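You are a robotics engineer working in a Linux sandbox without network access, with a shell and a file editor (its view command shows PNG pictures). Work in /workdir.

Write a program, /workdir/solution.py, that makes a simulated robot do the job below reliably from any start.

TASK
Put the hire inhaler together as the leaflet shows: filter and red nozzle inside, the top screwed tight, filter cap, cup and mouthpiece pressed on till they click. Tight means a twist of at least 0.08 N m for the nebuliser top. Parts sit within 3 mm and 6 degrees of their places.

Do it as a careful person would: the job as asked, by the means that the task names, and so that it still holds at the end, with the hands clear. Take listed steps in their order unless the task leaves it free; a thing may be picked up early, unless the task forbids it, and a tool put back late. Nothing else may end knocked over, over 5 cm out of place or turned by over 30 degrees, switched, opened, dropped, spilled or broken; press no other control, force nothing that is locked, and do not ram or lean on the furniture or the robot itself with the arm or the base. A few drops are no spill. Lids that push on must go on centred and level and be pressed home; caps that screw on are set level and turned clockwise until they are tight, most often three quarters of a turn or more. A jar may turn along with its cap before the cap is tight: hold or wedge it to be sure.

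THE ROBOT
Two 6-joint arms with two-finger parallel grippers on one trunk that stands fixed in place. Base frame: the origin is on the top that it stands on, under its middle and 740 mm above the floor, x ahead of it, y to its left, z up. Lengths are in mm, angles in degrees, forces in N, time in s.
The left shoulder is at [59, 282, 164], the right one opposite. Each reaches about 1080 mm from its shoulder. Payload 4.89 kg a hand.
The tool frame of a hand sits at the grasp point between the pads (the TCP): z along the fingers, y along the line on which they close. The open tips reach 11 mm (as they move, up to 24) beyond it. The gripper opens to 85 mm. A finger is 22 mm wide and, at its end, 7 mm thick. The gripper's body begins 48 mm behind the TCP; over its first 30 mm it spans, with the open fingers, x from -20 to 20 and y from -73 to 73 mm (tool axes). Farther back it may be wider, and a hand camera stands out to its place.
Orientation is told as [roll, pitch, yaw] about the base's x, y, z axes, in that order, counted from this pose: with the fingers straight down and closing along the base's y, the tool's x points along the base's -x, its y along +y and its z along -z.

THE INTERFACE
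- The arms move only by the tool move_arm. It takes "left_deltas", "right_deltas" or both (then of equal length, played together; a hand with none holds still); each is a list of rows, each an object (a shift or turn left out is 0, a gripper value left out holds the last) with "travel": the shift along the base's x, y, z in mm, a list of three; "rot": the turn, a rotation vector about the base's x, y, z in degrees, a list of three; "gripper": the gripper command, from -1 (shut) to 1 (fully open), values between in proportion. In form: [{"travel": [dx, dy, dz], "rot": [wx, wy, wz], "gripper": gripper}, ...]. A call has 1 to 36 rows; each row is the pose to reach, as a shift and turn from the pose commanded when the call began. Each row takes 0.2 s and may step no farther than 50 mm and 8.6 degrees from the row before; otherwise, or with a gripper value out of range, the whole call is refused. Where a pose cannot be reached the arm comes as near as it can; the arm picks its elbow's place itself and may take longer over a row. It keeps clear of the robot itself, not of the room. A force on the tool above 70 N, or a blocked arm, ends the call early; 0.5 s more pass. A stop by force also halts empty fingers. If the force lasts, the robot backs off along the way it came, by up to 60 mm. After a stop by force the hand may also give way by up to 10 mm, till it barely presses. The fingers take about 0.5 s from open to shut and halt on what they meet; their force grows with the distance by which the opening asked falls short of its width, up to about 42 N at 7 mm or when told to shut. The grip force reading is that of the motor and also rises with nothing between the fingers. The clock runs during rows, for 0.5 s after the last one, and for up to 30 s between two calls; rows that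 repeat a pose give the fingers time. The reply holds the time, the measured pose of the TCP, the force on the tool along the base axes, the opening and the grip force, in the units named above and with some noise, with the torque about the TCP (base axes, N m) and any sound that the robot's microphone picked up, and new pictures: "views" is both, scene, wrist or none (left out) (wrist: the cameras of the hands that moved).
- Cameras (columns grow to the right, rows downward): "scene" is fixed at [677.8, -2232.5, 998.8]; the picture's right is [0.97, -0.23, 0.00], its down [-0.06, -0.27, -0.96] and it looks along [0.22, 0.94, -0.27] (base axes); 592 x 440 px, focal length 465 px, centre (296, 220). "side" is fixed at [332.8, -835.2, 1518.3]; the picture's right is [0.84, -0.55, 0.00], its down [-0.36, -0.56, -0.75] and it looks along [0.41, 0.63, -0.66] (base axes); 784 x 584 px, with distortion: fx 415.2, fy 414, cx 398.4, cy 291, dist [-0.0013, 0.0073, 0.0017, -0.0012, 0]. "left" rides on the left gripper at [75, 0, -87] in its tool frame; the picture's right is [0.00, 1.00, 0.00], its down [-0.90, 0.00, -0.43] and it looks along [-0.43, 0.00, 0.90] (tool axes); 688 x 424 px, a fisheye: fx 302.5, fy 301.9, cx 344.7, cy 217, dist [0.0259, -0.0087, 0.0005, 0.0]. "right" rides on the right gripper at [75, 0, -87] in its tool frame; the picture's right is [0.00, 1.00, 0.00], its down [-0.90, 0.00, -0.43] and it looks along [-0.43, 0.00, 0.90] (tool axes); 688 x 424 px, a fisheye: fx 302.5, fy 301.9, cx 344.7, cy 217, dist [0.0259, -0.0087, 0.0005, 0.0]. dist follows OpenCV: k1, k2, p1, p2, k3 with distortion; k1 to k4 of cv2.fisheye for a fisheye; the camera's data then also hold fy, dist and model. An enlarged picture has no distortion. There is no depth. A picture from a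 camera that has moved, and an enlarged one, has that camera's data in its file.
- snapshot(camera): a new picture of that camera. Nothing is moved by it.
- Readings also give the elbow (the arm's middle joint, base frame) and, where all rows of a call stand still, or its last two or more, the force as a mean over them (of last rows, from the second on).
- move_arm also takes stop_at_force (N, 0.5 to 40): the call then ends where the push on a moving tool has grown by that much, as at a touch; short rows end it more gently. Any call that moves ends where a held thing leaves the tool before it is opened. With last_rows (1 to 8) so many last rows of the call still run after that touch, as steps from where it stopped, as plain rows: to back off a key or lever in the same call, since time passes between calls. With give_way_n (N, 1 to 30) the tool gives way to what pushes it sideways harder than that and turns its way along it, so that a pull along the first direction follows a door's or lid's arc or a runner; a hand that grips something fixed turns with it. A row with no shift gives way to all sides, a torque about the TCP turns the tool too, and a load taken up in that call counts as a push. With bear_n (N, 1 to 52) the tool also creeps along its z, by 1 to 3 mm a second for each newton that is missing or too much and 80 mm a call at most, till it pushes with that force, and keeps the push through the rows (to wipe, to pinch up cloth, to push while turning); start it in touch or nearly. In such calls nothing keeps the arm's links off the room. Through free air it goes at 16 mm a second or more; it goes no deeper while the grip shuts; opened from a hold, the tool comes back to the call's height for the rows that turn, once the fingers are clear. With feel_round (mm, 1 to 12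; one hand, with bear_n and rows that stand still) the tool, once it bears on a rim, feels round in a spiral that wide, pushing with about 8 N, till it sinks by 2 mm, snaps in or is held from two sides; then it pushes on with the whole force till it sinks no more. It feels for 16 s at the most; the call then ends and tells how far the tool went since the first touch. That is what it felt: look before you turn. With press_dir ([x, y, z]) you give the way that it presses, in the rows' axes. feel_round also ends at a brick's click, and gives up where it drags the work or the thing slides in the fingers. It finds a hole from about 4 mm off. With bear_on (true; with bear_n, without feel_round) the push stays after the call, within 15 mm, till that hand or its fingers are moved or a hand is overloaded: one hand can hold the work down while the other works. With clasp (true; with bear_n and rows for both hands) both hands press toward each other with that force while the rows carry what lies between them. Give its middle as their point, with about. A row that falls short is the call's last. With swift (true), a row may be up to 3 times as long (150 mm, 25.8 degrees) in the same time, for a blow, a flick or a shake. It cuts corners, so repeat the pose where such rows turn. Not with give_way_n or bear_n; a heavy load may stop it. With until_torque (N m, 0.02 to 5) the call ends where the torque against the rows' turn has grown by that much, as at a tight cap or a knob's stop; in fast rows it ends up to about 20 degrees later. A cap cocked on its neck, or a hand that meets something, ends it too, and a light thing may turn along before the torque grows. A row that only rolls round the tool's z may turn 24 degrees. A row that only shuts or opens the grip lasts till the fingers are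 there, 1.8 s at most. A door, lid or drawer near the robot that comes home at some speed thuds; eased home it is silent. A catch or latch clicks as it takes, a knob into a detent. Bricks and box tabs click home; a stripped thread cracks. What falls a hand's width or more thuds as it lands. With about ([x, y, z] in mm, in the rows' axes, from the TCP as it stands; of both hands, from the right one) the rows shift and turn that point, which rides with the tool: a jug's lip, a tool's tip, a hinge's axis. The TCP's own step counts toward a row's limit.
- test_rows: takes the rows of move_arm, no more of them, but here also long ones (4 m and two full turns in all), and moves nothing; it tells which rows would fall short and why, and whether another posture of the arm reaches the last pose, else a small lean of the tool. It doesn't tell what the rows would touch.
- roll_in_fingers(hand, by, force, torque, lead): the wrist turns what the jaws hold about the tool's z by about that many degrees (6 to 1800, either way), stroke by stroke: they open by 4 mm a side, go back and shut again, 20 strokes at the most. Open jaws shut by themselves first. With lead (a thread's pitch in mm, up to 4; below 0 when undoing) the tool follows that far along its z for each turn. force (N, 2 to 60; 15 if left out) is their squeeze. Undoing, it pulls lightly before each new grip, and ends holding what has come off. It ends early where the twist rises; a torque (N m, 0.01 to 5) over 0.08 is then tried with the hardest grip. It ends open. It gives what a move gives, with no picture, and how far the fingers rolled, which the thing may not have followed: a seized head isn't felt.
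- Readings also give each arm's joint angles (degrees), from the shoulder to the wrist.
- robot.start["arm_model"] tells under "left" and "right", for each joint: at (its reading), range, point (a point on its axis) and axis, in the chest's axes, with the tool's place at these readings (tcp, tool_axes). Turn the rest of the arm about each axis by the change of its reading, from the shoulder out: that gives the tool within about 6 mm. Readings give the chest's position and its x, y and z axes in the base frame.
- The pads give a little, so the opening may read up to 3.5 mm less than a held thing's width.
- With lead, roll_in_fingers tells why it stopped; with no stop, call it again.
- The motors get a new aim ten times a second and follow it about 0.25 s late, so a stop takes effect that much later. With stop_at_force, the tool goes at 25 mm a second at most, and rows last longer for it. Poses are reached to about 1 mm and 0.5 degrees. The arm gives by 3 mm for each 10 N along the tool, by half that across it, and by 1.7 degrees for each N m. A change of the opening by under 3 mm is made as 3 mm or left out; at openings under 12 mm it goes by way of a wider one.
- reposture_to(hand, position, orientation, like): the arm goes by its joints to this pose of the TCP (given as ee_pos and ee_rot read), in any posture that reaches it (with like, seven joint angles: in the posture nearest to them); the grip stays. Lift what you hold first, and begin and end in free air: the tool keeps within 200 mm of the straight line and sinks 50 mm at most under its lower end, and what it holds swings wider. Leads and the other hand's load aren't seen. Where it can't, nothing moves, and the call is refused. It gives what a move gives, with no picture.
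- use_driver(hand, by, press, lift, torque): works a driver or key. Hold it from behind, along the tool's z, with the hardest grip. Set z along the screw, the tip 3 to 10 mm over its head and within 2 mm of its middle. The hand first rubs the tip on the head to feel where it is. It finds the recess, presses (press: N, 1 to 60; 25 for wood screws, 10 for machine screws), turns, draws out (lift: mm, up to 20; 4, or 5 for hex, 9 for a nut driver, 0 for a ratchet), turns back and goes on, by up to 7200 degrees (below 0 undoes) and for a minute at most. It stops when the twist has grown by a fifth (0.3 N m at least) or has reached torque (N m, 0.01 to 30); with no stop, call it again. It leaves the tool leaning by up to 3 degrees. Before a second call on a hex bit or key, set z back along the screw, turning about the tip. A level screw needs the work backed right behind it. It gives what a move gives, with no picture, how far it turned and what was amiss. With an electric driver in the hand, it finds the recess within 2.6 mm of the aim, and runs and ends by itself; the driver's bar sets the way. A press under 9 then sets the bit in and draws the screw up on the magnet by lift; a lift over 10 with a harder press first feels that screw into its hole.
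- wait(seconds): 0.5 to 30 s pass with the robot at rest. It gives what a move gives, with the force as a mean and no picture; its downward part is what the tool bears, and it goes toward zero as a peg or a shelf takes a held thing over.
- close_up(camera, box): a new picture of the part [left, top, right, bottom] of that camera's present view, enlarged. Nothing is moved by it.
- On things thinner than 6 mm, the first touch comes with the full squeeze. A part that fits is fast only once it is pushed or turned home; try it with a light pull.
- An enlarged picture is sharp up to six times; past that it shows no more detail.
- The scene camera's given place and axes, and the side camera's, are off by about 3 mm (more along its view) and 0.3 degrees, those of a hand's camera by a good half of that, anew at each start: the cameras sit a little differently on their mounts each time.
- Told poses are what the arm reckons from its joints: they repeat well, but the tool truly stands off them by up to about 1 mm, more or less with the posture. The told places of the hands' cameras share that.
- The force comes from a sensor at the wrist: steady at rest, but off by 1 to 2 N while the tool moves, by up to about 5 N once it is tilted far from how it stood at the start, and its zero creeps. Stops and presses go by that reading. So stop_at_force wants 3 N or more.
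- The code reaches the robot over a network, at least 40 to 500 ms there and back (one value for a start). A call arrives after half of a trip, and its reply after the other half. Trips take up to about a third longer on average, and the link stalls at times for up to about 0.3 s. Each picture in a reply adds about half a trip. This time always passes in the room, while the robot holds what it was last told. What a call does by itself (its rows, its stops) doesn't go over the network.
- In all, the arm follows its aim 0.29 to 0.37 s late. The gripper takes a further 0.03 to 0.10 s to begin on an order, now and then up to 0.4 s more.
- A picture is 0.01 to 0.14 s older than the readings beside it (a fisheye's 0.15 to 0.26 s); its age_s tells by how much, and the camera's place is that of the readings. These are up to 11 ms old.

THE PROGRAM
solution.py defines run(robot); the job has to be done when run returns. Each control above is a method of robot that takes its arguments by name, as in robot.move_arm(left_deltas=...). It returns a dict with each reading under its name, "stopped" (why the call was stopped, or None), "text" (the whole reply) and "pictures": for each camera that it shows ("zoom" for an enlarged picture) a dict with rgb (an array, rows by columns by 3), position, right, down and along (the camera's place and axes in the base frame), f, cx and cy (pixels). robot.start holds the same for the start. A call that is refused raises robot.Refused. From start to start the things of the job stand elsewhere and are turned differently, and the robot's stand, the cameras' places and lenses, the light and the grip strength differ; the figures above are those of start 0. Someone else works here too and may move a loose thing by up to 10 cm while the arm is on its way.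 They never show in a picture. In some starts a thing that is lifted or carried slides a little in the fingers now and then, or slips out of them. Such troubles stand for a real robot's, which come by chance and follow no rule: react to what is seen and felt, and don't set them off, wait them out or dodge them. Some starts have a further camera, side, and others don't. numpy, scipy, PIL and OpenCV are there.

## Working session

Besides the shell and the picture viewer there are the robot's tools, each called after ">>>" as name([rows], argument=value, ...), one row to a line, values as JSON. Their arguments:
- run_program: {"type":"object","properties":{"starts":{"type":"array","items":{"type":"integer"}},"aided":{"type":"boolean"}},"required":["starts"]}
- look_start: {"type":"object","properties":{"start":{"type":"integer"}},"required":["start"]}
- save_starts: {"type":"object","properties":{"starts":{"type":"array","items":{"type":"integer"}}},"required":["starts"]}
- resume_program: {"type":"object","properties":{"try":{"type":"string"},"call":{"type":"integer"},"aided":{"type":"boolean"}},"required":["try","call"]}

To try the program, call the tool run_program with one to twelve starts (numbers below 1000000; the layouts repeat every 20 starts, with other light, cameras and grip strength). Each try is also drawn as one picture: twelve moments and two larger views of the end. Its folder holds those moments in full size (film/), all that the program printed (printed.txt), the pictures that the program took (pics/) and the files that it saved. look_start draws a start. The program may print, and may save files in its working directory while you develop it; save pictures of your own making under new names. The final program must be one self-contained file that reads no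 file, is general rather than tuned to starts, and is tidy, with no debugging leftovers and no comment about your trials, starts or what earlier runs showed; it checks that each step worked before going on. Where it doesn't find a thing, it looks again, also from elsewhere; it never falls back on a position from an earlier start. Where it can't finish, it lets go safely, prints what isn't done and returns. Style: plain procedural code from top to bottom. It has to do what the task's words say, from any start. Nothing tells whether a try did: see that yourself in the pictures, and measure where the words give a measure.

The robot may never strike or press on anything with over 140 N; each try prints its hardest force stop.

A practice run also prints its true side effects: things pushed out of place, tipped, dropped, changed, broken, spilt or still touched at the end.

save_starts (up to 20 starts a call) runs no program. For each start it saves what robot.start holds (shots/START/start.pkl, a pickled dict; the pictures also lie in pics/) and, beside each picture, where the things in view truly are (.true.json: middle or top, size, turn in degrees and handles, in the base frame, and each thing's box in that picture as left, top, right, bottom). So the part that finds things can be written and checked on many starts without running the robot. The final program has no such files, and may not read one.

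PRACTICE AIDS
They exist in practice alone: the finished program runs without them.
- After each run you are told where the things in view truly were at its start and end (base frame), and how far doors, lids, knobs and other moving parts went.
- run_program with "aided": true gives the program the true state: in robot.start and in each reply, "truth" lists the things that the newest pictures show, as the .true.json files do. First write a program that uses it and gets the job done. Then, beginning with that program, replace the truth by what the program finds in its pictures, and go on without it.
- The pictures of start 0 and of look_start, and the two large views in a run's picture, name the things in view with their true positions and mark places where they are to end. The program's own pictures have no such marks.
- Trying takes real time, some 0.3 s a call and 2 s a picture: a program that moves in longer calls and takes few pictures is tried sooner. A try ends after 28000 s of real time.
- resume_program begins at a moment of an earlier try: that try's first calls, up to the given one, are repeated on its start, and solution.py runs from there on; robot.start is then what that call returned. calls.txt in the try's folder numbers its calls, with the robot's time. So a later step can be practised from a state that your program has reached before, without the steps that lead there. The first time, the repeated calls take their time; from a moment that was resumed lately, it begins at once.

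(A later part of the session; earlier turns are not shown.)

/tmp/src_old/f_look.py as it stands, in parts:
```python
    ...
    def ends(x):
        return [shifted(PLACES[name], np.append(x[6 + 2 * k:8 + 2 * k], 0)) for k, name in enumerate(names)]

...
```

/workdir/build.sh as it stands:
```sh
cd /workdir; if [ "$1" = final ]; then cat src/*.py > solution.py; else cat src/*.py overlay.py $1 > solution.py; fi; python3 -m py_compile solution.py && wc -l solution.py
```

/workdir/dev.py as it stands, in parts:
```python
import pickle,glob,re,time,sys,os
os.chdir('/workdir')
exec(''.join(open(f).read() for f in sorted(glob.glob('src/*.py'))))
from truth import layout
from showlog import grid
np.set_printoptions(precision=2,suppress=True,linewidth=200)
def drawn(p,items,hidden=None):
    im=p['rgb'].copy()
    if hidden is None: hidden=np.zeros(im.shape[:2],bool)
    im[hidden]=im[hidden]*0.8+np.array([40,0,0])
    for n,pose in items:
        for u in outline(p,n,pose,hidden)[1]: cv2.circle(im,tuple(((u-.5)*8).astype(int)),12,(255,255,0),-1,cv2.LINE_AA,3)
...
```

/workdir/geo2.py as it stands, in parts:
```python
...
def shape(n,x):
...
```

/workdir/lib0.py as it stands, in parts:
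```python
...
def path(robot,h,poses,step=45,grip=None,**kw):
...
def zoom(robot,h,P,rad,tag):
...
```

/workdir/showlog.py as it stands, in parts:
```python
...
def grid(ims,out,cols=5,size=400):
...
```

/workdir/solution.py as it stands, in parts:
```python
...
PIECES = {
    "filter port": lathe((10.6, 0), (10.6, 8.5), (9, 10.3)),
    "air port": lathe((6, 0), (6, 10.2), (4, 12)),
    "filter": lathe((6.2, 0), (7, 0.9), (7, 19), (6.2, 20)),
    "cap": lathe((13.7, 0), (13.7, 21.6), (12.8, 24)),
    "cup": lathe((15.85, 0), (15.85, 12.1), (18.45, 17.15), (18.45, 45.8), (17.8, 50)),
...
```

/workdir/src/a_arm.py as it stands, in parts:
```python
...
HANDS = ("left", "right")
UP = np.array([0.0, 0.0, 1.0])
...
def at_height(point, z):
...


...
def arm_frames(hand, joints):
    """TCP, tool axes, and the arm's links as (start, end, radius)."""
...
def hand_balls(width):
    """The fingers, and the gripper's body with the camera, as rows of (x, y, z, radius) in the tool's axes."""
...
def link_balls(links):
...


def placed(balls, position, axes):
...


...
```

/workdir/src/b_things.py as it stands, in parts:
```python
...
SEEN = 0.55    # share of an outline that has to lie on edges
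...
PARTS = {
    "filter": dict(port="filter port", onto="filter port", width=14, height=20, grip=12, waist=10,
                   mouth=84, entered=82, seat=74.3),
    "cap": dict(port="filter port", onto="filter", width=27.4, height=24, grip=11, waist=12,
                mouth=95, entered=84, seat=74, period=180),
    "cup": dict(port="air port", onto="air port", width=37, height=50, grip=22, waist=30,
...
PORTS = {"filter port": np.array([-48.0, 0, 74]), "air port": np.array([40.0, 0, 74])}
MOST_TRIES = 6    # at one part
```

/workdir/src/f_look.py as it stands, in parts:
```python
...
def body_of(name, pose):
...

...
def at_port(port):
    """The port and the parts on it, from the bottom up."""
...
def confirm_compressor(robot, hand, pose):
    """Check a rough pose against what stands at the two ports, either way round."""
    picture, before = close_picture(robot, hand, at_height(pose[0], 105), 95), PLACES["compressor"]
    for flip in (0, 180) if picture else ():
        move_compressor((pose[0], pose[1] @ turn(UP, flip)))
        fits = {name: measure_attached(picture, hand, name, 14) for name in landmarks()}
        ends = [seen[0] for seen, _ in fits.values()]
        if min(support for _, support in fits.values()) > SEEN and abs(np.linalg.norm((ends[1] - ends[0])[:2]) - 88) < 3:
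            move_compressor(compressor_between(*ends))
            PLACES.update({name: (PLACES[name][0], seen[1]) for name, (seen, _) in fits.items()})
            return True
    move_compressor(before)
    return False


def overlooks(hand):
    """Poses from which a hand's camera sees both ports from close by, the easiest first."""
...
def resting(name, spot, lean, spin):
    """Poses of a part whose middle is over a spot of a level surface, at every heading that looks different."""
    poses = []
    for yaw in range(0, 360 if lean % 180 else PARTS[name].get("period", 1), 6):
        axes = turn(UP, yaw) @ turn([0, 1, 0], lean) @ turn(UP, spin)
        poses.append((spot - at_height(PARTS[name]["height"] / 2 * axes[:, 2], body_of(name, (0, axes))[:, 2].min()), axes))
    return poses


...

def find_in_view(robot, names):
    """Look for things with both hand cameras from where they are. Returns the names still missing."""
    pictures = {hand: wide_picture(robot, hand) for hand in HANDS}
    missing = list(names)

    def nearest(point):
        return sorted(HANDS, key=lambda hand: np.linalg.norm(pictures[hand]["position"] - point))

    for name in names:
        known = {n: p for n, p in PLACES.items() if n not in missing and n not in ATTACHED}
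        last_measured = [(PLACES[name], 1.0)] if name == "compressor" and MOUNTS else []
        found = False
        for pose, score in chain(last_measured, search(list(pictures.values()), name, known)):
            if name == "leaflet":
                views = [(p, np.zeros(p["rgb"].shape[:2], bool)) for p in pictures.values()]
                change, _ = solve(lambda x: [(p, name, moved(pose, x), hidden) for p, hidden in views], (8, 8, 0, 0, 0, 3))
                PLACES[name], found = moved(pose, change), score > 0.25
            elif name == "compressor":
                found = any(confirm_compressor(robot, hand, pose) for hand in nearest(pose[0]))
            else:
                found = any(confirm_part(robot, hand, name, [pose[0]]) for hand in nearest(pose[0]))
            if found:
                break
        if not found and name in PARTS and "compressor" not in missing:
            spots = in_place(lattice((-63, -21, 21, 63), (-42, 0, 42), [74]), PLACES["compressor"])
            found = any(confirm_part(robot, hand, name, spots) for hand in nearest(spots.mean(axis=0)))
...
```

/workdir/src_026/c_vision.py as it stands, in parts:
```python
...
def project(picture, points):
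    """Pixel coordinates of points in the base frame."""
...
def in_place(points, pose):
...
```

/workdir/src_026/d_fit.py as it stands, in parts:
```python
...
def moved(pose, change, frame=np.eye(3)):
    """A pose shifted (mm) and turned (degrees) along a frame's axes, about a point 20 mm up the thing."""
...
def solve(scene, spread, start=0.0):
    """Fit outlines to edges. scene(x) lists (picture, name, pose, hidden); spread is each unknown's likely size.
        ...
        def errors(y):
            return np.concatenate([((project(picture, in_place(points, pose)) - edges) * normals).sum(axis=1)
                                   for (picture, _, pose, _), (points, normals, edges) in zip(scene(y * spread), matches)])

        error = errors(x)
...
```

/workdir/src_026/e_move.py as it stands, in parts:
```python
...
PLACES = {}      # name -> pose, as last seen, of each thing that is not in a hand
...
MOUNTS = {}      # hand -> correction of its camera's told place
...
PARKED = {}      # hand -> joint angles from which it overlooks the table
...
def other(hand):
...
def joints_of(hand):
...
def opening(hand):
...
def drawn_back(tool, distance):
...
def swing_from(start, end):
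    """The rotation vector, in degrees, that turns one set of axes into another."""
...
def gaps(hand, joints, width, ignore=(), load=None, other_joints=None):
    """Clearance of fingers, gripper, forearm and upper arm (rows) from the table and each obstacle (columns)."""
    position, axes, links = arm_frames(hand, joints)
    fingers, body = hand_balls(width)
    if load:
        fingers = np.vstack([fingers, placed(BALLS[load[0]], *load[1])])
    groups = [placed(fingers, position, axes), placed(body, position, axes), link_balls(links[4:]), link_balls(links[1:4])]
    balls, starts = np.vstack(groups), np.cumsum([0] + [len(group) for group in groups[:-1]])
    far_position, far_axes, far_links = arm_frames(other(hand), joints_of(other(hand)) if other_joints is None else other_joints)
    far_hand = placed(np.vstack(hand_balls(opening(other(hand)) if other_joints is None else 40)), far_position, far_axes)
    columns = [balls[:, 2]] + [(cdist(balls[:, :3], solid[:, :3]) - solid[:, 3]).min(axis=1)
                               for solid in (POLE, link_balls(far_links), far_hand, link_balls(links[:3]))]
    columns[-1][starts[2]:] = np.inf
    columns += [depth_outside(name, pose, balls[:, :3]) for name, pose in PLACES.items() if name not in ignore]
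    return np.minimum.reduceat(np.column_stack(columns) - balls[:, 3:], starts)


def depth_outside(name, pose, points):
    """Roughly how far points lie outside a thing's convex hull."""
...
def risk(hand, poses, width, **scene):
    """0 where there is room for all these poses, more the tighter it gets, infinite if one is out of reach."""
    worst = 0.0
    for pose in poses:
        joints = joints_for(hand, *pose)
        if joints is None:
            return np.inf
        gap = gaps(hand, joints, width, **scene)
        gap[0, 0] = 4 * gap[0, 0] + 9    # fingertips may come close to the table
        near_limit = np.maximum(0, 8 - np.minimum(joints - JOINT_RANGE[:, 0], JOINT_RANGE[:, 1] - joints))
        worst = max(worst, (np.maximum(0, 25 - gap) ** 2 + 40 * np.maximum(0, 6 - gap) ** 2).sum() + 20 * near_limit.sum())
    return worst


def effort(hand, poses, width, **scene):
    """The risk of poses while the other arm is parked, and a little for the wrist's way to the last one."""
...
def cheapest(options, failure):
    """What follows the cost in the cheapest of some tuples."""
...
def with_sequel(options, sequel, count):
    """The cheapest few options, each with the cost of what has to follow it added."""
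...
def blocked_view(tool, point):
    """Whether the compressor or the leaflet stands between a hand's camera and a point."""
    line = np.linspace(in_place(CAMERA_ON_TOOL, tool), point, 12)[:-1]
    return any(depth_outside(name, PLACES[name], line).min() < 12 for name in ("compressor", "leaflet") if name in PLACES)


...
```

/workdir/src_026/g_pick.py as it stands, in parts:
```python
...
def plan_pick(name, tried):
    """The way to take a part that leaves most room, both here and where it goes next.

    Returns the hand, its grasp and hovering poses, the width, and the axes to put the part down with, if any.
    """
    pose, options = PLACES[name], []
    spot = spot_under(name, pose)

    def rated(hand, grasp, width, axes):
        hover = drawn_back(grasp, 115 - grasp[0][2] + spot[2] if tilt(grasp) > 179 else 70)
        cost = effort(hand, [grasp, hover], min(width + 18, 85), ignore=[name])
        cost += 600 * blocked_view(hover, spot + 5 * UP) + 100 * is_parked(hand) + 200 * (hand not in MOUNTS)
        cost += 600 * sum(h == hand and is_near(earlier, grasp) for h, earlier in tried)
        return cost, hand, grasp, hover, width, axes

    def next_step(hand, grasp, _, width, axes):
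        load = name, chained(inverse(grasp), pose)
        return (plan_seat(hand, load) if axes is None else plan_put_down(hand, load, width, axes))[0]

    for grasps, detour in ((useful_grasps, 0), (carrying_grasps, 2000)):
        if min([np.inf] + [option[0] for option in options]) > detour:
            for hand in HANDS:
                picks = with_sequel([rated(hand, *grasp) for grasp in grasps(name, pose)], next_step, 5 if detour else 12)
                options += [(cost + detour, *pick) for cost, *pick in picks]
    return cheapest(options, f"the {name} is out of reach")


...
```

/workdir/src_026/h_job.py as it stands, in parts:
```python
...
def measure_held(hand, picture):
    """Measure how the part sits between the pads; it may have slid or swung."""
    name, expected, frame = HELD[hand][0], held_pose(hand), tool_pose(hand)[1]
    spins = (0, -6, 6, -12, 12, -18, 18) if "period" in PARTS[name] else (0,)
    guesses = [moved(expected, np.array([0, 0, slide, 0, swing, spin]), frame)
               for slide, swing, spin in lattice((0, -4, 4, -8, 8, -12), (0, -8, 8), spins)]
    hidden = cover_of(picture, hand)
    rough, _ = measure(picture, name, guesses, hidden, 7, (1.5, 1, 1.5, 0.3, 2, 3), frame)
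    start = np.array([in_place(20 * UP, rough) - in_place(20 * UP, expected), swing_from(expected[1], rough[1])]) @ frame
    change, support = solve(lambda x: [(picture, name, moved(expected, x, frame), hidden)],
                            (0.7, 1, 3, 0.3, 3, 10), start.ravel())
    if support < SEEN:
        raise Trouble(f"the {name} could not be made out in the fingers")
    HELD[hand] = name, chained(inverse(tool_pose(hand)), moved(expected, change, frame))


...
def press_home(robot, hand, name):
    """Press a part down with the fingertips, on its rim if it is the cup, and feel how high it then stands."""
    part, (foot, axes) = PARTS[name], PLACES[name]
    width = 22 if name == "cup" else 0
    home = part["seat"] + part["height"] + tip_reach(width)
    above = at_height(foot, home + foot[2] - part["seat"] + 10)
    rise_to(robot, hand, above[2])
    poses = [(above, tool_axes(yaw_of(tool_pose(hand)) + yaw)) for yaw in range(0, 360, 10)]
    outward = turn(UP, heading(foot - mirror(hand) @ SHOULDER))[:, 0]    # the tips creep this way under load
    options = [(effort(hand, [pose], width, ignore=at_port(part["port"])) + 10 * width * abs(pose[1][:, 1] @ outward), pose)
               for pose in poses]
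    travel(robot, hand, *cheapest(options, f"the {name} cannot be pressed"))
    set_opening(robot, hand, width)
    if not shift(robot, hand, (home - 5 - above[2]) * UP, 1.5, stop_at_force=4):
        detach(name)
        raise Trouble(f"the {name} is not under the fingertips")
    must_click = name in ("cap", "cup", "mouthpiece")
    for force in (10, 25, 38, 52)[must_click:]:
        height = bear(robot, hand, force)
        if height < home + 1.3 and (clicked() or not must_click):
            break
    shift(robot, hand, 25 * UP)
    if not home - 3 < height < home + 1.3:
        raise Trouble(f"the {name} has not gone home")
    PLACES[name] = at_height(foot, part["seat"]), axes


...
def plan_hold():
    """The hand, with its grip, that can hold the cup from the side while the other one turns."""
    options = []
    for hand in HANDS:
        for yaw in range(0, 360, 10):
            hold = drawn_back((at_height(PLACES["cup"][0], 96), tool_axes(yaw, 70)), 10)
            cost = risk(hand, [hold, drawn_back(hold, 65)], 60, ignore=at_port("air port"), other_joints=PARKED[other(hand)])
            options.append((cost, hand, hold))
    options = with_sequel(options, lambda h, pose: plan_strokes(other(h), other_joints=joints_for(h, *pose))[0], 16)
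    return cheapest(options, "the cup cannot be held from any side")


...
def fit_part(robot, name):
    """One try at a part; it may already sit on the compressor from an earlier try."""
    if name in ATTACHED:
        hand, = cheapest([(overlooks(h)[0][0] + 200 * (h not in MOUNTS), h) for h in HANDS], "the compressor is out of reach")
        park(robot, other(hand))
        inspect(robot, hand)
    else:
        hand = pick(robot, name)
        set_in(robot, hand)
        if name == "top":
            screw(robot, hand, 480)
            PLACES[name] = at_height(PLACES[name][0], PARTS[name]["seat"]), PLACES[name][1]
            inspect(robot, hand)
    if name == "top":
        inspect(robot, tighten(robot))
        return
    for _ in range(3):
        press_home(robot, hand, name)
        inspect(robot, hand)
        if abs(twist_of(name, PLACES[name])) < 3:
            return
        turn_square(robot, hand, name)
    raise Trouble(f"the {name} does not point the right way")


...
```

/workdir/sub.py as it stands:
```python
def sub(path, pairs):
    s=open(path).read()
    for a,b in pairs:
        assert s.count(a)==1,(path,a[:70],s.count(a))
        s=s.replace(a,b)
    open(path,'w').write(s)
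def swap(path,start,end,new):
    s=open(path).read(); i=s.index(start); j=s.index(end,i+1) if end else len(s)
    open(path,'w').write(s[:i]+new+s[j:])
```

```bash
cd /workdir && python3 - <<'E'
from sub import *
sub('src/d_fit.py',[('''            return np.concatenate([((project(picture, in_place(points, pose)) - edges) * normals).sum(axis=1)
                                   for (picture, _, pose, _), (points, normals, edges) in zip(scene(y * spread), matches)])
''','''            pairs = zip(scene(y * spread), matches)
            return np.concatenate([((project(picture, in_place(points, pose)) - edges) * normals).sum(axis=1)
                                   for (picture, _, pose, _), (points, normals, edges) in pairs])
''')])
sub('src/e_move.py',[('''    groups = [placed(fingers, position, axes), placed(body, position, axes), link_balls(links[4:]), link_balls(links[1:4])]
''','''    groups = [placed(fingers, position, axes), placed(body, position, axes),
              link_balls(links[4:]), link_balls(links[1:4])]
'''),
('''    far_position, far_axes, far_links = arm_frames(other(hand), joints_of(other(hand)) if other_joints is None else other_joints)
    far_hand = placed(np.vstack(hand_balls(opening(other(hand)) if other_joints is None else 40)), far_position, far_axes)
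''','''    far = other(hand)
    far_joints, far_width = (joints_of(far), opening(far)) if other_joints is None else (other_joints, 40)
    far_position, far_axes, far_links = arm_frames(far, far_joints)
    far_hand = placed(np.vstack(hand_balls(far_width)), far_position, far_axes)
'''),
('''        worst = max(worst, (np.maximum(0, 25 - gap) ** 2 + 40 * np.maximum(0, 6 - gap) ** 2).sum() + 20 * near_limit.sum())
''','''        tightness = np.maximum(0, 25 - gap) ** 2 + 40 * np.maximum(0, 6 - gap) ** 2
        worst = max(worst, tightness.sum() + 20 * near_limit.sum())
'''),
('''    return any(depth_outside(name, PLACES[name], line).min() < 12 for name in ("compressor", "leaflet") if name in PLACES)
''','''    return any(depth_outside(name, PLACES[name], line).min() < 12 for name in ("compressor", "leaflet"))
''')])
sub('src/f_look.py',[('''        if min(support for _, support in fits.values()) > SEEN and abs(np.linalg.norm((ends[1] - ends[0])[:2]) - 88) < 3:
''','''        apart = np.linalg.norm((ends[1] - ends[0])[:2])
        if min(support for _, support in fits.values()) > SEEN and abs(apart - PORTS_APART) < 3:
'''),
('''        poses.append((spot - at_height(PARTS[name]["height"] / 2 * axes[:, 2], body_of(name, (0, axes))[:, 2].min()), axes))
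''','''        lowest = body_of(name, (0, axes))[:, 2].min()
        poses.append((spot - at_height(PARTS[name]["height"] / 2 * axes[:, 2], lowest), axes))
'''),
('''                views = [(p, np.zeros(p["rgb"].shape[:2], bool)) for p in pictures.values()]
                change, _ = solve(lambda x: [(p, name, moved(pose, x), hidden) for p, hidden in views], (8, 8, 0, 0, 0, 3))
                PLACES[name], found = moved(pose, change), score > 0.25
''','''                PLACES[name], found = measure_leaflet(pictures.values(), pose), score > 0.25
'''),
('''def find_in_view(robot, names):
''','''def measure_leaflet(pictures, pose):
    views = [(picture, np.zeros(picture["rgb"].shape[:2], bool)) for picture in pictures]
    change, _ = solve(lambda x: [(p, "leaflet", moved(pose, x), hidden) for p, hidden in views], (8, 8, 0, 0, 0, 3))
    return moved(pose, change)


def find_in_view(robot, names):
''')])
sub('src/b_things.py',[('MOST_TRIES = 6','PORTS_APART = 88\nMOST_TRIES = 6')])
sub('src/g_pick.py',[('''                picks = with_sequel([rated(hand, *grasp) for grasp in grasps(name, pose)], next_step, 5 if detour else 12)
                options += [(cost + detour, *pick) for cost, *pick in picks]
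''','''                picks = [rated(hand, *grasp) for grasp in grasps(name, pose)]
                options += [(cost + detour, *plan) for cost, *plan in with_sequel(picks, next_step, count)]
'''),('for grasps, detour in ((useful_grasps, 0), (carrying_grasps, 2000)):','for grasps, count, detour in ((useful_grasps, 12, 0), (carrying_grasps, 5, 2000)):')])
sub('src/h_job.py',[('''    start = np.array([in_place(20 * UP, rough) - in_place(20 * UP, expected), swing_from(expected[1], rough[1])]) @ frame
    change, support = solve(lambda x: [(picture, name, moved(expected, x, frame), hidden)],
                            (0.7, 1, 3, 0.3, 3, 10), start.ravel())
''','''    start = np.array([in_place(20 * UP, rough) - in_place(20 * UP, expected), swing_from(expected[1], rough[1])])
    change, support = solve(lambda x: [(picture, name, moved(expected, x, frame), hidden)],
                            (0.7, 1, 3, 0.3, 3, 10), (start @ frame).ravel())
'''),
('''    options = [(effort(hand, [pose], width, ignore=at_port(part["port"])) + 10 * width * abs(pose[1][:, 1] @ outward), pose)
               for pose in poses]
''','''    stack = at_port(part["port"])
    options = [(effort(hand, [pose], width, ignore=stack) + 10 * width * abs(pose[1][:, 1] @ outward), pose)
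               for pose in poses]
'''),
('''            cost = risk(hand, [hold, drawn_back(hold, 65)], 60, ignore=at_port("air port"), other_joints=PARKED[other(hand)])
''','''            cost = risk(hand, [hold, drawn_back(hold, 65)], 60, ignore=at_port("air port"),
                        other_joints=PARKED[other(hand)])
'''),
('''        hand, = cheapest([(overlooks(h)[0][0] + 200 * (h not in MOUNTS), h) for h in HANDS], "the compressor is out of reach")
''','''        options = [(overlooks(hand)[0][0] + 200 * (hand not in MOUNTS), hand) for hand in HANDS]
        hand, = cheapest(options, "the compressor is out of reach")
''')])
E
sh build.sh final; awk 'length>120{print FILENAME":"FNR": "length}' src/*.py; python3 t_survey.py 019_start12 2>&1 | tail -12; cat t_plan.py | head -30
```

```text
1484 solution.py
[] 12.791594982147217
compressor [280.4   58.19   0.  ] 57 0
filter port [253.98  18.12  74.  ] 57 0
air port [302.42  91.58  74.  ] 57 0
leaflet [301.65 339.35   0.  ] 46 0
top [474.75  52.98   0.  ] 1 0
cup [396.75 148.74   0.  ] 2 0
nozzle [142.87  -7.68   0.  ] 0 0
mouthpiece [536.94  89.36   0.  ] 84 0
cap [170.16 -70.7    0.  ] 25 0
filter [ 328.15 -106.65    0.  ] 0 0
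import dev
from dev import *
_c=cheapest; costs=[]
def ch(o,f): costs.append(min([x[0] for x in o]+[np.inf])); return _c(o,f)
dev.cheapest=ch
L0=load('019_start12')
def setup(s):
    pic(L0,12); PLACES.clear(); SPOTS.clear(); HELD.clear(); MOUNTS.clear(); ATTACHED[:]=list(PORTS)
    for n,(p,y) in layout(s).items(): PLACES[n]=p,turn(UP,y)
    for n,o in PORTS.items(): PLACES[n]=in_place(o,PLACES['compressor']),PLACES['compressor'][1]
    spots=[at_height(PLACES[name][0],0) for name in PARTS]
    for spot in spots + [(one + two) / 2 for one in spots for two in spots]:
        if all(np.linalg.norm(spot - earlier) > 35 for earlier in SPOTS): SPOTS.append(spot)
    for h in HANDS: READINGS[h+'_width']=85; READINGS[h+'_joint angles']=list(np.insert(PARKED[h],2,0)); P,A,_=arm_frames(h,PARKED[h]); READINGS[h+'_ee_pos']=P; READINGS[h+'_ee_rot']=Rotation.from_matrix(A@TOOL_DOWN).as_euler('xyz',degrees=True)
def show(n):
    try: r=plan_pick(n,[]); return f"{n[:3]} {r[0][0]}{'' if r[4] is None else ' C'} {costs[-1]:.0f} e{joints_for(r[0],*r[1])[2]:.0f}"
    except Trouble: return f'{n} NONE'
if __name__=='__main__':
  for s in range(20):
    setup(s); out=[]; t=time.time()
    for n in PARTS:
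        out.append(show(n)); attach(n,PARTS[n]['seat'],yaw_of(PLACES['compressor']))
    print(s,len(SPOTS),' | '.join(out),f'{time.time()-t:.0f}s')
```

```bash
cd /workdir && timeout 560 python3 t_plan.py; tail -5 solution.py
```

```text
0 19 fil l 446 e104 | cap r 1097 e133 | cup r 302 e104 | noz r 301 e149 | top r 346 e82 | mou r 319 e48 4s
1 12 fil r 542 e138 | cap r 649 e133 | cup r 301 e82 | noz l 301 e117 | top r 315 e81 | mou r 315 e57 3s
2 15 fil r 455 e141 | cap l 461 e126 | cup r 302 e100 | noz r 302 e133 | top r 302 e72 | mou r 323 e83 4s
3 18 fil r 935 e124 | cap l 466 e131 | cup r 302 e95 | noz l 302 e101 | top r 338 e79 | mou r 323 e51 2s
4 16 fil r 445 e131 | cap r 476 e142 | cup r 302 e95 | noz r 302 e137 | top r 301 e76 | mou r 313 e79 4s
5 19 fil l 447 e100 | cap l 459 e96 | cup l 303 e148 | noz l 302 e87 | top l 600 e141 | mou l C 2759 e151 5s
6 13 fil l 533 e117 | cap r 460 e141 | cup r 301 e77 | noz l 306 e121 | top r 330 e80 | mou r 312 e84 4s
7 16 fil r 447 e142 | cap r 473 e137 | cup r 307 e99 | noz l 302 e102 | top r 301 e75 | mou r 319 e70 3s
8 15 fil l 510 e113 | cap l 535 e122 | cup r 301 e80 | noz r 301 e145 | top r 319 e85 | mou r 304 e69 4s
9 19 fil l 446 e103 | cap r 463 e129 | cup r 311 e98 | noz r 378 e139 | top r 302 e81 | mou r 317 e43 3s
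10 18 fil l 445 e87 | cap l 465 e88 | cup l 412 e144 | noz r 300 e113 | top l 372 e148 | mou l C 2760 e141 6s
11 19 fil l 572 e150 | cap r 785 e115 | cup r 381 e149 | noz l 439 e156 | top r 309 e147 | mou r 417 e154 2s
12 15 fil r 446 e135 | cap r 470 e142 | cup r 396 e93 | noz r 320 e133 | top r 319 e100 | mou r 317 e86 4s
13 19 fil r 633 e129 | cap l 494 e126 | cup r 302 e82 | noz r 301 e144 | top r 349 e80 | mou r 308 e59 3s
            stand_back(robot)
            break
        except (Trouble, robot.Refused) as why:
            print(f"Trouble standing back: {why}.")
    print(f"Not done: {', '.join(to_do)}." if to_do else "The inhaler is put together.")
Traceback (most recent call last):
  File "/workdir/t_plan.py", line 22, in <module>
    out.append(show(n)); attach(n,PARTS[n]['seat'],yaw_of(PLACES['compressor']))
               ~~~~^^^
  File "/workdir/t_plan.py", line 16, in show
    try: r=plan_pick(n,[]); return f"{n[:3]} {r[0][0]}{'' if r[4] is None else ' C'} {costs[-1]:.0f} e{joints_for(r[0],*r[1])[2]:.0f}"
           ~~~~~~~~~^^^^^^
  File "<string>", line 1146, in plan_pick
  File "<string>", line 1135, in rated
  File "<string>", line 639, in blocked_view
  File "<string>", line 639, in <genexpr>
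KeyError: 'leaflet'
```

```bash
cd /workdir && python3 - <<'E'
from sub import *
sub('src/e_move.py',[('''    return any(depth_outside(name, PLACES[name], line).min() < 12 for name in ("compressor", "leaflet"))
''','''    return any(depth_outside(name, pose, line).min() < 12 for name, pose in PLACES.items() if name not in PIECES)
''')])
E
sh build.sh final; timeout 560 python3 t_plan.py | tail -7; grep -c "overlay\|OVERLAY\|pickle\|open(" solution.py
```

```text
1484 solution.py
13 19 fil r 633 e129 | cap l 494 e126 | cup r 302 e82 | noz r 301 e144 | top r 349 e80 | mou r 308 e59 4s
14 16 fil l 450 e106 | cap l 457 e83 | cup r 302 e108 | noz r 301 e134 | top r 454 e127 | mou l 464 e157 3s
15 16 fil l 447 e107 | cap l 469 e85 | cup r 304 e109 | noz l 301 e88 | top l 1079 e145 | mou l 440 e155 2s
16 18 fil l 449 e94 | cap l 470 e87 | cup l 314 e150 | noz l 302 e100 | top r 343 e120 | mou l 461 e157 3s
17 19 fil r 447 e146 | cap l 470 e119 | cup r 315 e81 | noz r 305 e144 | top l 485 e127 | mou r 313 e56 3s
18 18 fil r 669 e127 | cap r 1086 e133 | cup r 302 e90 | noz r 305 e150 | top r 302 e74 | mou r 318 e82 3s
19 19 fil r 819 e138 | cap l 460 e107 | cup r 312 e92 | noz r 396 e128 | top l 301 e131 | mou r 304 e61 3s
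0
```

>>> run_program(starts=[112,113,114,115,116,117,118,119,120,121,122,123])

```text
start 112: the program ran to its end; ended at 547 s after 259 calls; force stops 0; side effects: none; picture: runs/028_start112/film.png
truly, at the start (base frame, mm): inhaler compressor middle [281.0, 58.0, 43.0], turned 57.0 degrees; air filter middle [328.0, -107.0, 10.0], turned 79.0 degrees; nozzle insert middle [143.0, -9.0, 23.0], turned 10.0 degrees; filter cap middle [170.0, -72.0, 12.0], turned 25.0 degrees; medicine cup middle [397.0, 149.0, 25.0], turned 28.0 degrees; nebuliser top middle [475.0, 53.0, 21.0], turned 51.0 degrees; mouthpiece middle [545.0, 89.0, 19.0], turned 84.0 degrees; leaflet middle [305.0, 339.0, 133.0], turned 48.0 degrees
truly, at the end (base frame, mm): inhaler compressor middle [282.0, 58.0, 43.0], turned 57.0 degrees; air filter middle [256.0, 19.0, 84.0], turned 105.0 degrees; nozzle insert middle [303.0, 92.0, 115.0], turned -2.0 degrees; filter cap middle [256.0, 18.0, 86.0], turned 57.0 degrees; medicine cup middle [303.0, 92.0, 99.0], turned 32.0 degrees; nebuliser top middle [303.0, 92.0, 137.0], turned -113.0 degrees; mouthpiece middle [311.0, 88.0, 161.0], turned 57.0 degrees
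The inhaler is put together.

start 113: the program ran to its end; ended at 572 s after 315 calls; force stops 0; side effects: none; picture: runs/028_start113/film.png
truly, at the start (base frame, mm): inhaler compressor middle [369.0, 80.0, 43.0], turned 46.0 degrees; air filter middle [350.0, -71.0, 10.0], turned 40.0 degrees; nozzle insert middle [258.0, -146.0, 23.0], turned 42.0 degrees; filter cap middle [258.0, -13.0, 12.0], turned 22.0 degrees; medicine cup middle [566.0, 87.0, 25.0], turned 69.0 degrees; nebuliser top middle [495.0, 163.0, 21.0], turned 44.0 degrees; mouthpiece middle [611.0, 182.0, 19.0], turned 63.0 degrees; leaflet middle [198.0, 249.0, 133.0], turned 41.0 degrees
truly, at the end (base frame, mm): inhaler compressor middle [368.0, 80.0, 43.0], turned 46.0 degrees; air filter middle [335.0, 46.0, 84.0], turned 55.0 degrees; nozzle insert middle [396.0, 109.0, 115.0], turned 58.0 degrees; filter cap middle [335.0, 46.0, 86.0], turned 46.0 degrees; medicine cup middle [396.0, 109.0, 99.0], turned 85.0 degrees; nebuliser top middle [396.0, 109.0, 137.0], turned -129.0 degrees; mouthpiece middle [402.0, 103.0, 161.0], turned 46.0 degrees
Trouble with the cap: the fingers did not get the cap.
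The inhaler is put together.

start 114: the program ran to its end; ended at 657 s after 311 calls; force stops 0; side effects: none; picture: runs/028_start114/film.png
truly, at the start (base frame, mm): inhaler compressor middle [309.0, -28.0, 43.0], turned 145.0 degrees; air filter middle [471.0, -11.0, 10.0], turned 102.0 degrees; nozzle insert middle [403.0, -192.0, 23.0], turned 151.0 degrees; filter cap middle [363.0, -229.0, 12.0], turned 132.0 degrees; medicine cup middle [193.0, 148.0, 25.0], turned 114.0 degrees; nebuliser top middle [131.0, 47.0, 21.0], turned 158.0 degrees; mouthpiece middle [81.0, 169.0, 19.0], turned 169.0 degrees; leaflet middle [214.0, -278.0, 133.0], turned 126.0 degrees
truly, at the end (base frame, mm): inhaler compressor middle [308.0, -28.0, 43.0], turned 145.0 degrees; air filter middle [348.0, -56.0, 84.0], turned 87.0 degrees; nozzle insert middle [276.0, -5.0, 115.0], turned 155.0 degrees; filter cap middle [348.0, -56.0, 86.0], turned 144.0 degrees; medicine cup middle [276.0, -5.0, 99.0], turned 100.0 degrees; nebuliser top middle [276.0, -5.0, 137.0], turned -17.0 degrees; mouthpiece middle [281.0, 2.0, 161.0], turned 144.0 degrees
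Trouble with the mouthpiece: the mouthpiece has slipped out of the fingers.
The inhaler is put together.

start 115: the program ran to its end; ended at 673 s after 378 calls; force stops 0; side effects: none; picture: runs/028_start115/film.png
truly, at the start (base frame, mm): inhaler compressor middle [280.0, -25.0, 43.0], turned 157.0 degrees; air filter middle [465.0, -7.0, 10.0], turned 104.0 degrees; nozzle insert middle [415.0, -166.0, 23.0], turned 160.0 degrees; filter cap middle [379.0, -208.0, 12.0], turned 109.0 degrees; medicine cup middle [225.0, 133.0, 25.0], turned 136.0 degrees; nebuliser top middle [92.0, 70.0, 21.0], turned 164.0 degrees; mouthpiece middle [69.0, 157.0, 19.0], turned 167.0 degrees; leaflet middle [161.0, -235.0, 133.0], turned 140.0 degrees
truly, at the end (base frame, mm): inhaler compressor middle [279.0, -25.0, 43.0], turned 157.0 degrees; air filter middle [324.0, -44.0, 84.0], turned -82.0 degrees; nozzle insert middle [242.0, -10.0, 115.0], turned 156.0 degrees; filter cap middle [324.0, -44.0, 86.0], turned 158.0 degrees; medicine cup middle [242.0, -10.0, 99.0], turned 123.0 degrees; nebuliser top middle [242.0, -10.0, 137.0], turned -16.0 degrees; mouthpiece middle [246.0, -2.0, 161.0], turned 157.0 degrees
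Trouble with the filter: the filter has slipped out of the fingers.
Trouble with the filter: the filter has slipped out of the fingers.
The inhaler is put together.

start 116: the program ran to its end; ended at 592 s after 263 calls; force stops 0; side effects: none; picture: runs/028_start116/film.png
truly, at the start (base frame, mm): inhaler compressor middle [268.0, -13.0, 43.0], turned 113.0 degrees; air filter middle [430.0, -123.0, 10.0], turned 140.0 degrees; nozzle insert middle [485.0, -30.0, 23.0], turned 102.0 degrees; filter cap middle [401.0, -188.0, 12.0], turned 166.0 degrees; medicine cup middle [196.0, 145.0, 25.0], turned 116.0 degrees; nebuliser top middle [143.0, 90.0, 21.0], turned 139.0 degrees; mouthpiece middle [101.0, 172.0, 19.0], turned 159.0 degrees
truly, at the end (base frame, mm): inhaler compressor middle [268.0, -13.0, 43.0], turned 113.0 degrees; air filter middle [287.0, -58.0, 84.0], turned 134.0 degrees; nozzle insert middle [253.0, 23.0, 115.0], turned 92.0 degrees; filter cap middle [286.0, -57.0, 86.0], turned 113.0 degrees; medicine cup middle [253.0, 24.0, 99.0], turned 107.0 degrees; nebuliser top middle [253.0, 24.0, 137.0], turned -42.0 degrees; mouthpiece middle [261.0, 27.0, 161.0], turned 113.0 degrees
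The inhaler is put together.

start 117: the program ran to its end; ended at 549 s after 279 calls; force stops 0; side effects: none; picture: runs/028_start117/film.png
truly, at the start (base frame, mm): inhaler compressor middle [373.0, 73.0, 43.0], turned 44.0 degrees; air filter middle [173.0, -99.0, 10.0], turned 31.0 degrees; nozzle insert middle [88.0, -81.0, 23.0], turned 39.0 degrees; filter cap middle [281.0, -46.0, 12.0], turned 67.0 degrees; medicine cup middle [532.0, 125.0, 25.0], turned 34.0 degrees; nebuliser top middle [465.0, 179.0, 21.0], turned 66.0 degrees; mouthpiece middle [564.0, 236.0, 19.0], turned 84.0 degrees; leaflet middle [222.0, 263.0, 133.0], turned 62.0 degrees
truly, at the end (base frame, mm): inhaler compressor middle [373.0, 73.0, 43.0], turned 44.0 degrees; nozzle insert middle [402.0, 101.0, 115.0], turned 23.0 degrees; filter cap middle [339.0, 40.0, 86.0], turned 44.0 degrees; medicine cup middle [402.0, 100.0, 99.0], turned 37.0 degrees; nebuliser top middle [402.0, 100.0, 137.0], turned -127.0 degrees; mouthpiece middle [408.0, 94.0, 161.0], turned 44.0 degrees
The inhaler is put together.

start 118: the program ran to its end; ended at 585 s after 272 calls; force stops 0; side effects: none; picture: runs/028_start118/film.png
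truly, at the start (base frame, mm): inhaler compressor middle [292.0, 71.0, 43.0], turned 58.0 degrees; air filter middle [348.0, -53.0, 10.0], turned 78.0 degrees; nozzle insert middle [258.0, -198.0, 23.0], turned 29.0 degrees; filter cap middle [131.0, 5.0, 12.0], turned 17.0 degrees; medicine cup middle [488.0, 103.0, 25.0], turned 66.0 degrees; nebuliser top middle [388.0, 263.0, 21.0], turned 61.0 degrees; mouthpiece middle [450.0, 188.0, 19.0], turned 98.0 degrees; leaflet middle [165.0, 250.0, 133.0], turned 47.0 degrees
truly, at the end (base frame, mm): inhaler compressor middle [292.0, 71.0, 43.0], turned 58.0 degrees; nozzle insert middle [314.0, 105.0, 115.0], turned 56.0 degrees; filter cap middle [267.0, 30.0, 86.0], turned 58.0 degrees; medicine cup middle [314.0, 105.0, 99.0], turned 78.0 degrees; nebuliser top middle [314.0, 105.0, 137.0], turned -123.0 degrees; mouthpiece middle [321.0, 100.0, 161.0], turned 59.0 degrees
The inhaler is put together.

start 119: the program ran to its end; ended at 1080 s after 428 calls; force stops 0; side effects: none; picture: runs/028_start119/film.png
truly, at the start (base frame, mm): inhaler compressor middle [331.0, 18.0, 43.0], turned 44.0 degrees; air filter middle [320.0, -125.0, 10.0], turned 44.0 degrees; nozzle insert middle [173.0, 15.0, 23.0], turned 59.0 degrees; filter cap middle [246.0, -136.0, 12.0], turned 20.0 degrees; medicine cup middle [503.0, 83.0, 25.0], turned 79.0 degrees; nebuliser top middle [431.0, 170.0, 21.0], turned 69.0 degrees; mouthpiece middle [549.0, 222.0, 19.0], turned 55.0 degrees; leaflet middle [185.0, 231.0, 133.0], turned 57.0 degrees
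truly, at the end (base frame, mm): inhaler compressor middle [331.0, 18.0, 43.0], turned 44.0 degrees; filter cap middle [297.0, -15.0, 86.0], turned 44.0 degrees; medicine cup middle [360.0, 46.0, 99.0], turned 82.0 degrees; nebuliser top middle [360.0, 46.0, 137.0], turned -110.0 degrees; mouthpiece middle [366.0, 40.0, 161.0], turned 44.0 degrees
Trouble with the mouthpiece: the fingers did not get the mouthpiece.
Trouble with the mouthpiece: the mouthpiece would not stand up.
The inhaler is put together.

start 120: the program ran to its end; ended at 551 s after 287 calls; force stops 0; side effects: none; picture: runs/028_start120/film.png
truly, at the start (base frame, mm): inhaler compressor middle [313.0, 61.0, 43.0], turned 63.0 degrees; air filter middle [263.0, -152.0, 10.0], turned 19.0 degrees; nozzle insert middle [113.0, -125.0, 23.0], turned 41.0 degrees; filter cap middle [201.0, -12.0, 12.0], turned 38.0 degrees; medicine cup middle [465.0, 30.0, 25.0], turned 15.0 degrees; nebuliser top middle [382.0, 222.0, 21.0], turned 64.0 degrees; mouthpiece middle [480.0, 320.0, 19.0], turned 76.0 degrees; leaflet middle [271.0, 305.0, 133.0], turned 47.0 degrees
truly, at the end (base frame, mm): inhaler compressor middle [353.0, 14.0, 43.0], turned 61.0 degrees; air filter middle [330.0, -29.0, 84.0], turned 31.0 degrees; nozzle insert middle [373.0, 49.0, 115.0], turned 80.0 degrees; filter cap middle [330.0, -28.0, 86.0], turned 60.0 degrees; medicine cup middle [373.0, 49.0, 99.0], turned 10.0 degrees; nebuliser top middle [373.0, 49.0, 137.0], turned -127.0 degrees; mouthpiece middle [380.0, 44.0, 161.0], turned 61.0 degrees
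The inhaler is put together.

start 121: the program ran to its end; ended at 574 s after 247 calls; force stops 0; side effects: none; picture: runs/028_start121/film.png
truly, at the start (base frame, mm): inhaler compressor middle [336.0, 68.0, 43.0], turned 52.0 degrees; air filter middle [272.0, -85.0, 10.0], turned 30.0 degrees; nozzle insert middle [208.0, -82.0, 23.0], turned 30.0 degrees; filter cap middle [247.0, -35.0, 12.0], turned 47.0 degrees; medicine cup middle [564.0, 90.0, 25.0], turned 54.0 degrees; nebuliser top middle [483.0, 169.0, 21.0], turned 27.0 degrees; mouthpiece middle [517.0, 266.0, 19.0], turned 91.0 degrees; leaflet middle [170.0, 243.0, 133.0], turned 52.0 degrees
truly, at the end (base frame, mm): inhaler compressor middle [336.0, 69.0, 43.0], turned 52.0 degrees; air filter middle [307.0, 32.0, 84.0], turned 42.0 degrees; nozzle insert middle [361.0, 100.0, 115.0], turned 32.0 degrees; filter cap middle [306.0, 31.0, 86.0], turned 52.0 degrees; medicine cup middle [361.0, 100.0, 99.0], turned 68.0 degrees; nebuliser top middle [361.0, 100.0, 137.0], turned -152.0 degrees; mouthpiece middle [368.0, 95.0, 161.0], turned 51.0 degrees
The inhaler is put together.

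start 122: the program ran to its end; ended at 540 s after 256 calls; force stops 0; side effects: none; picture: runs/028_start122/film.png
truly, at the start (base frame, mm): inhaler compressor middle [312.0, 50.0, 43.0], turned 65.0 degrees; air filter middle [327.0, -158.0, 10.0], turned 55.0 degrees; nozzle insert middle [346.0, -114.0, 23.0], turned 53.0 degrees; filter cap middle [148.0, -47.0, 12.0], turned 32.0 degrees; medicine cup middle [507.0, 20.0, 25.0], turned 43.0 degrees; nebuliser top middle [389.0, 271.0, 21.0], turned 80.0 degrees; mouthpiece middle [474.0, 170.0, 19.0], turned 101.0 degrees; leaflet middle [157.0, 247.0, 133.0], turned 50.0 degrees
truly, at the end (base frame, mm): inhaler compressor middle [312.0, 50.0, 43.0], turned 65.0 degrees; nozzle insert middle [330.0, 87.0, 115.0], turned 75.0 degrees; filter cap middle [292.0, 7.0, 86.0], turned -116.0 degrees; medicine cup middle [329.0, 87.0, 99.0], turned 58.0 degrees; nebuliser top middle [329.0, 87.0, 137.0], turned -105.0 degrees; mouthpiece middle [337.0, 83.0, 161.0], turned 65.0 degrees
The inhaler is put together.

start 123: the program ran to its end; ended at 522 s after 273 calls; force stops 0; side effects: none; picture: runs/028_start123/film.png
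truly, at the start (base frame, mm): inhaler compressor middle [357.0, 76.0, 43.0], turned 59.0 degrees; air filter middle [378.0, -55.0, 10.0], turned 41.0 degrees; nozzle insert middle [235.0, -169.0, 23.0], turned 84.0 degrees; filter cap middle [209.0, 3.0, 12.0], turned 56.0 degrees; medicine cup middle [513.0, 48.0, 25.0], turned 59.0 degrees; nebuliser top middle [441.0, 208.0, 21.0], turned 35.0 degrees; mouthpiece middle [584.0, 245.0, 19.0], turned 103.0 degrees; leaflet middle [170.0, 252.0, 133.0], turned 57.0 degrees
truly, at the end (base frame, mm): inhaler compressor middle [357.0, 76.0, 43.0], turned 59.0 degrees; air filter middle [332.0, 36.0, 84.0], turned 59.0 degrees; nozzle insert middle [377.0, 110.0, 115.0], turned 103.0 degrees; filter cap middle [332.0, 35.0, 86.0], turned 58.0 degrees; medicine cup middle [378.0, 110.0, 99.0], turned 75.0 degrees; nebuliser top middle [378.0, 110.0, 137.0], turned -148.0 degrees; mouthpiece middle [385.0, 106.0, 161.0], turned 58.0 degrees
The inhaler is put together.
```

View /workdir/runs/028_start119/film.png

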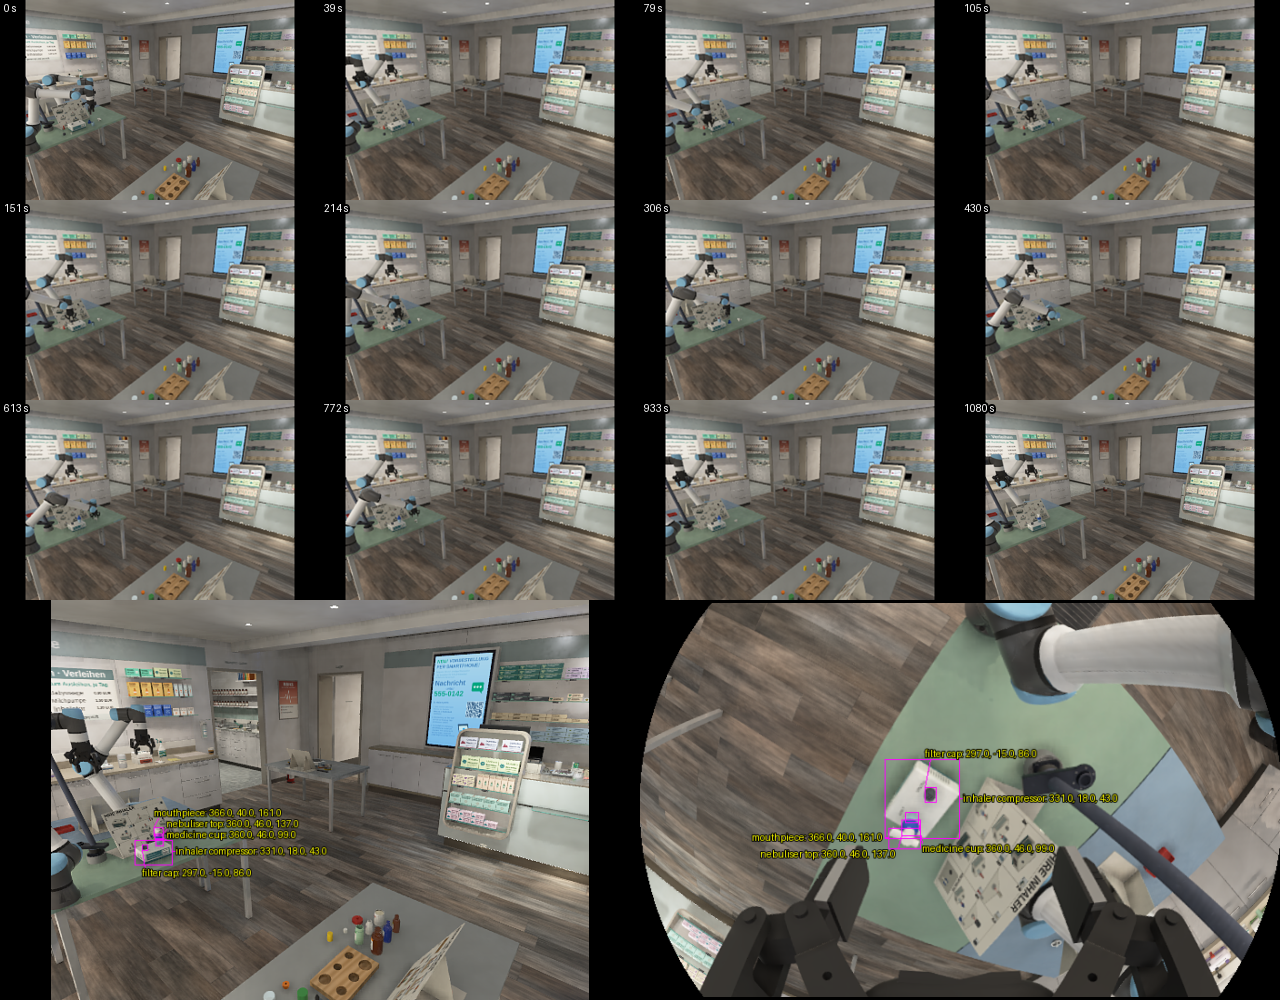

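```bash
cd /workdir && ls runs/028_start119 runs/028_start119/pics | head -30; ls runs/028_start119/pics | wc -l; sed -n '1,12p;215,330p' runs/028_start119/calls.txt | cut -c1-150
```

```text
runs/028_start119:
calls.txt
film
film.png
pics
printed.txt
solution.py

runs/028_start119/pics:
000_left.json
000_left.png
000_right.json
000_right.png
000_scene.json
000_scene.png
000_side.json
000_side.png
008_left.json
008_left.png
010_right.json
010_right.png
013_zoom.json
013_zoom.png
015_zoom.json
015_zoom.png
018_zoom.json
018_zoom.png
020_zoom.json
020_zoom.png
023_zoom.json
118
1 5.0 s move_arm
2 6.8 s move_arm
3 11.9 s move_arm
4 13.3 s move_arm
5 14.6 s wait
6 14.9 s snapshot
7 16.4 s wait
8 16.7 s snapshot
9 18.6 s wait
10 18.9 s close_up
11 21.0 s wait
12 21.3 s close_up
215 461.7 s move_arm
216 463.5 s move_arm
217 464.9 s move_arm
218 466.3 s move_arm
219 467.6 s move_arm
220 468.9 s move_arm
221 470.3 s move_arm
222 471.6 s move_arm
223 473.0 s move_arm
224 474.7 s move_arm
225 476.7 s move_arm
226 480.6 s move_arm
227 482.2 s move_arm
228 484.1 s move_arm
229 485.6 s move_arm
230 489.7 s move_arm
231 491.0 s move_arm
232 492.4 s wait
233 492.7 s close_up
234 494.7 s move_arm
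235 497.6 s move_arm
236 499.0 s wait
237 499.4 s close_up
238 522.2 s move_arm
239 523.5 s move_arm
240 524.8 s move_arm
241 530.0 s move_arm
242 531.7 s move_arm
243 533.0 s wait
244 534.6 s move_arm
245 536.0 s wait
246 537.3 s move_arm
247 539.5 s move_arm
248 544.7 s move_arm
249 546.3 s move_arm
250 548.2 s move_arm
251 549.5 s wait
252 549.9 s snapshot
253 551.4 s wait
254 551.7 s snapshot
255 553.2 s wait
256 553.6 s close_up
257 555.3 s wait
258 555.8 s snapshot
259 557.2 s wait
260 557.6 s snapshot
261 559.4 s wait
262 559.7 s snapshot
263 561.2 s wait
264 561.6 s snapshot
265 563.9 s wait
266 564.2 s close_up
267 575.5 s move_arm
268 580.6 s move_arm
269 582.2 s move_arm
270 583.5 s wait
271 583.9 s close_up
272 607.2 s move_arm
273 608.6 s move_arm
274 613.3 s move_arm
275 614.9 s move_arm
276 617.2 s move_arm
277 619.1 s move_arm
278 625.8 s move_arm
279 627.3 s move_arm
280 629.9 s move_arm
281 636.0 s move_arm
282 637.3 s move_arm
283 638.7 s wait
284 639.0 s close_up
285 661.5 s move_arm
286 662.8 s move_arm
287 667.5 s move_arm
288 669.1 s move_arm
289 671.4 s move_arm
290 673.2 s move_arm
291 674.5 s move_arm
292 681.1 s move_arm
293 682.6 s move_arm
294 685.2 s move_arm
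295 691.3 s move_arm
296 692.7 s move_arm
297 694.0 s move_arm
298 695.3 s wait
299 695.7 s close_up
300 718.2 s move_arm
301 719.6 s move_arm
302 724.3 s move_arm
303 725.9 s move_arm
304 728.2 s move_arm
305 729.9 s move_arm
306 736.5 s move_arm
307 738.0 s move_arm
308 740.5 s move_arm
309 746.3 s move_arm
310 747.7 s move_arm
311 749.0 s wait
312 749.4 s close_up
313 772.0 s move_arm
314 773.3 s move_arm
315 774.7 s move_arm
316 779.4 s move_arm
317 781.0 s move_arm
318 783.3 s move_arm
319 785.0 s move_arm
320 786.3 s move_arm
321 792.8 s move_arm
322 794.4 s move_arm
323 796.9 s move_arm
324 802.9 s move_arm
325 804.2 s move_arm
326 805.5 s move_arm
327 806.9 s wait
328 807.2 s close_up
329 829.8 s move_arm
330 831.1 s move_arm
```

```bash
cd /workdir && cat > vp.py <<'E'
import sys,glob,cv2,os
from showlog import grid
run=sys.argv[1]; a,b=int(sys.argv[2]),int(sys.argv[3]); cols=int(sys.argv[4]); size=int(sys.argv[5])
fs=[f for f in sorted(glob.glob(f'runs/{run}/pics/*zoom.png')) if a<=int(os.path.basename(f)[:3])<=b]
grid([(cv2.imread(f)[...,::-1].copy(),os.path.basename(f)[:3]) for f in fs],'/tmp/m.png',cols,size)
E
python3 vp.py 028_start119 235 430 6 220
```

```text
(no output)
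```

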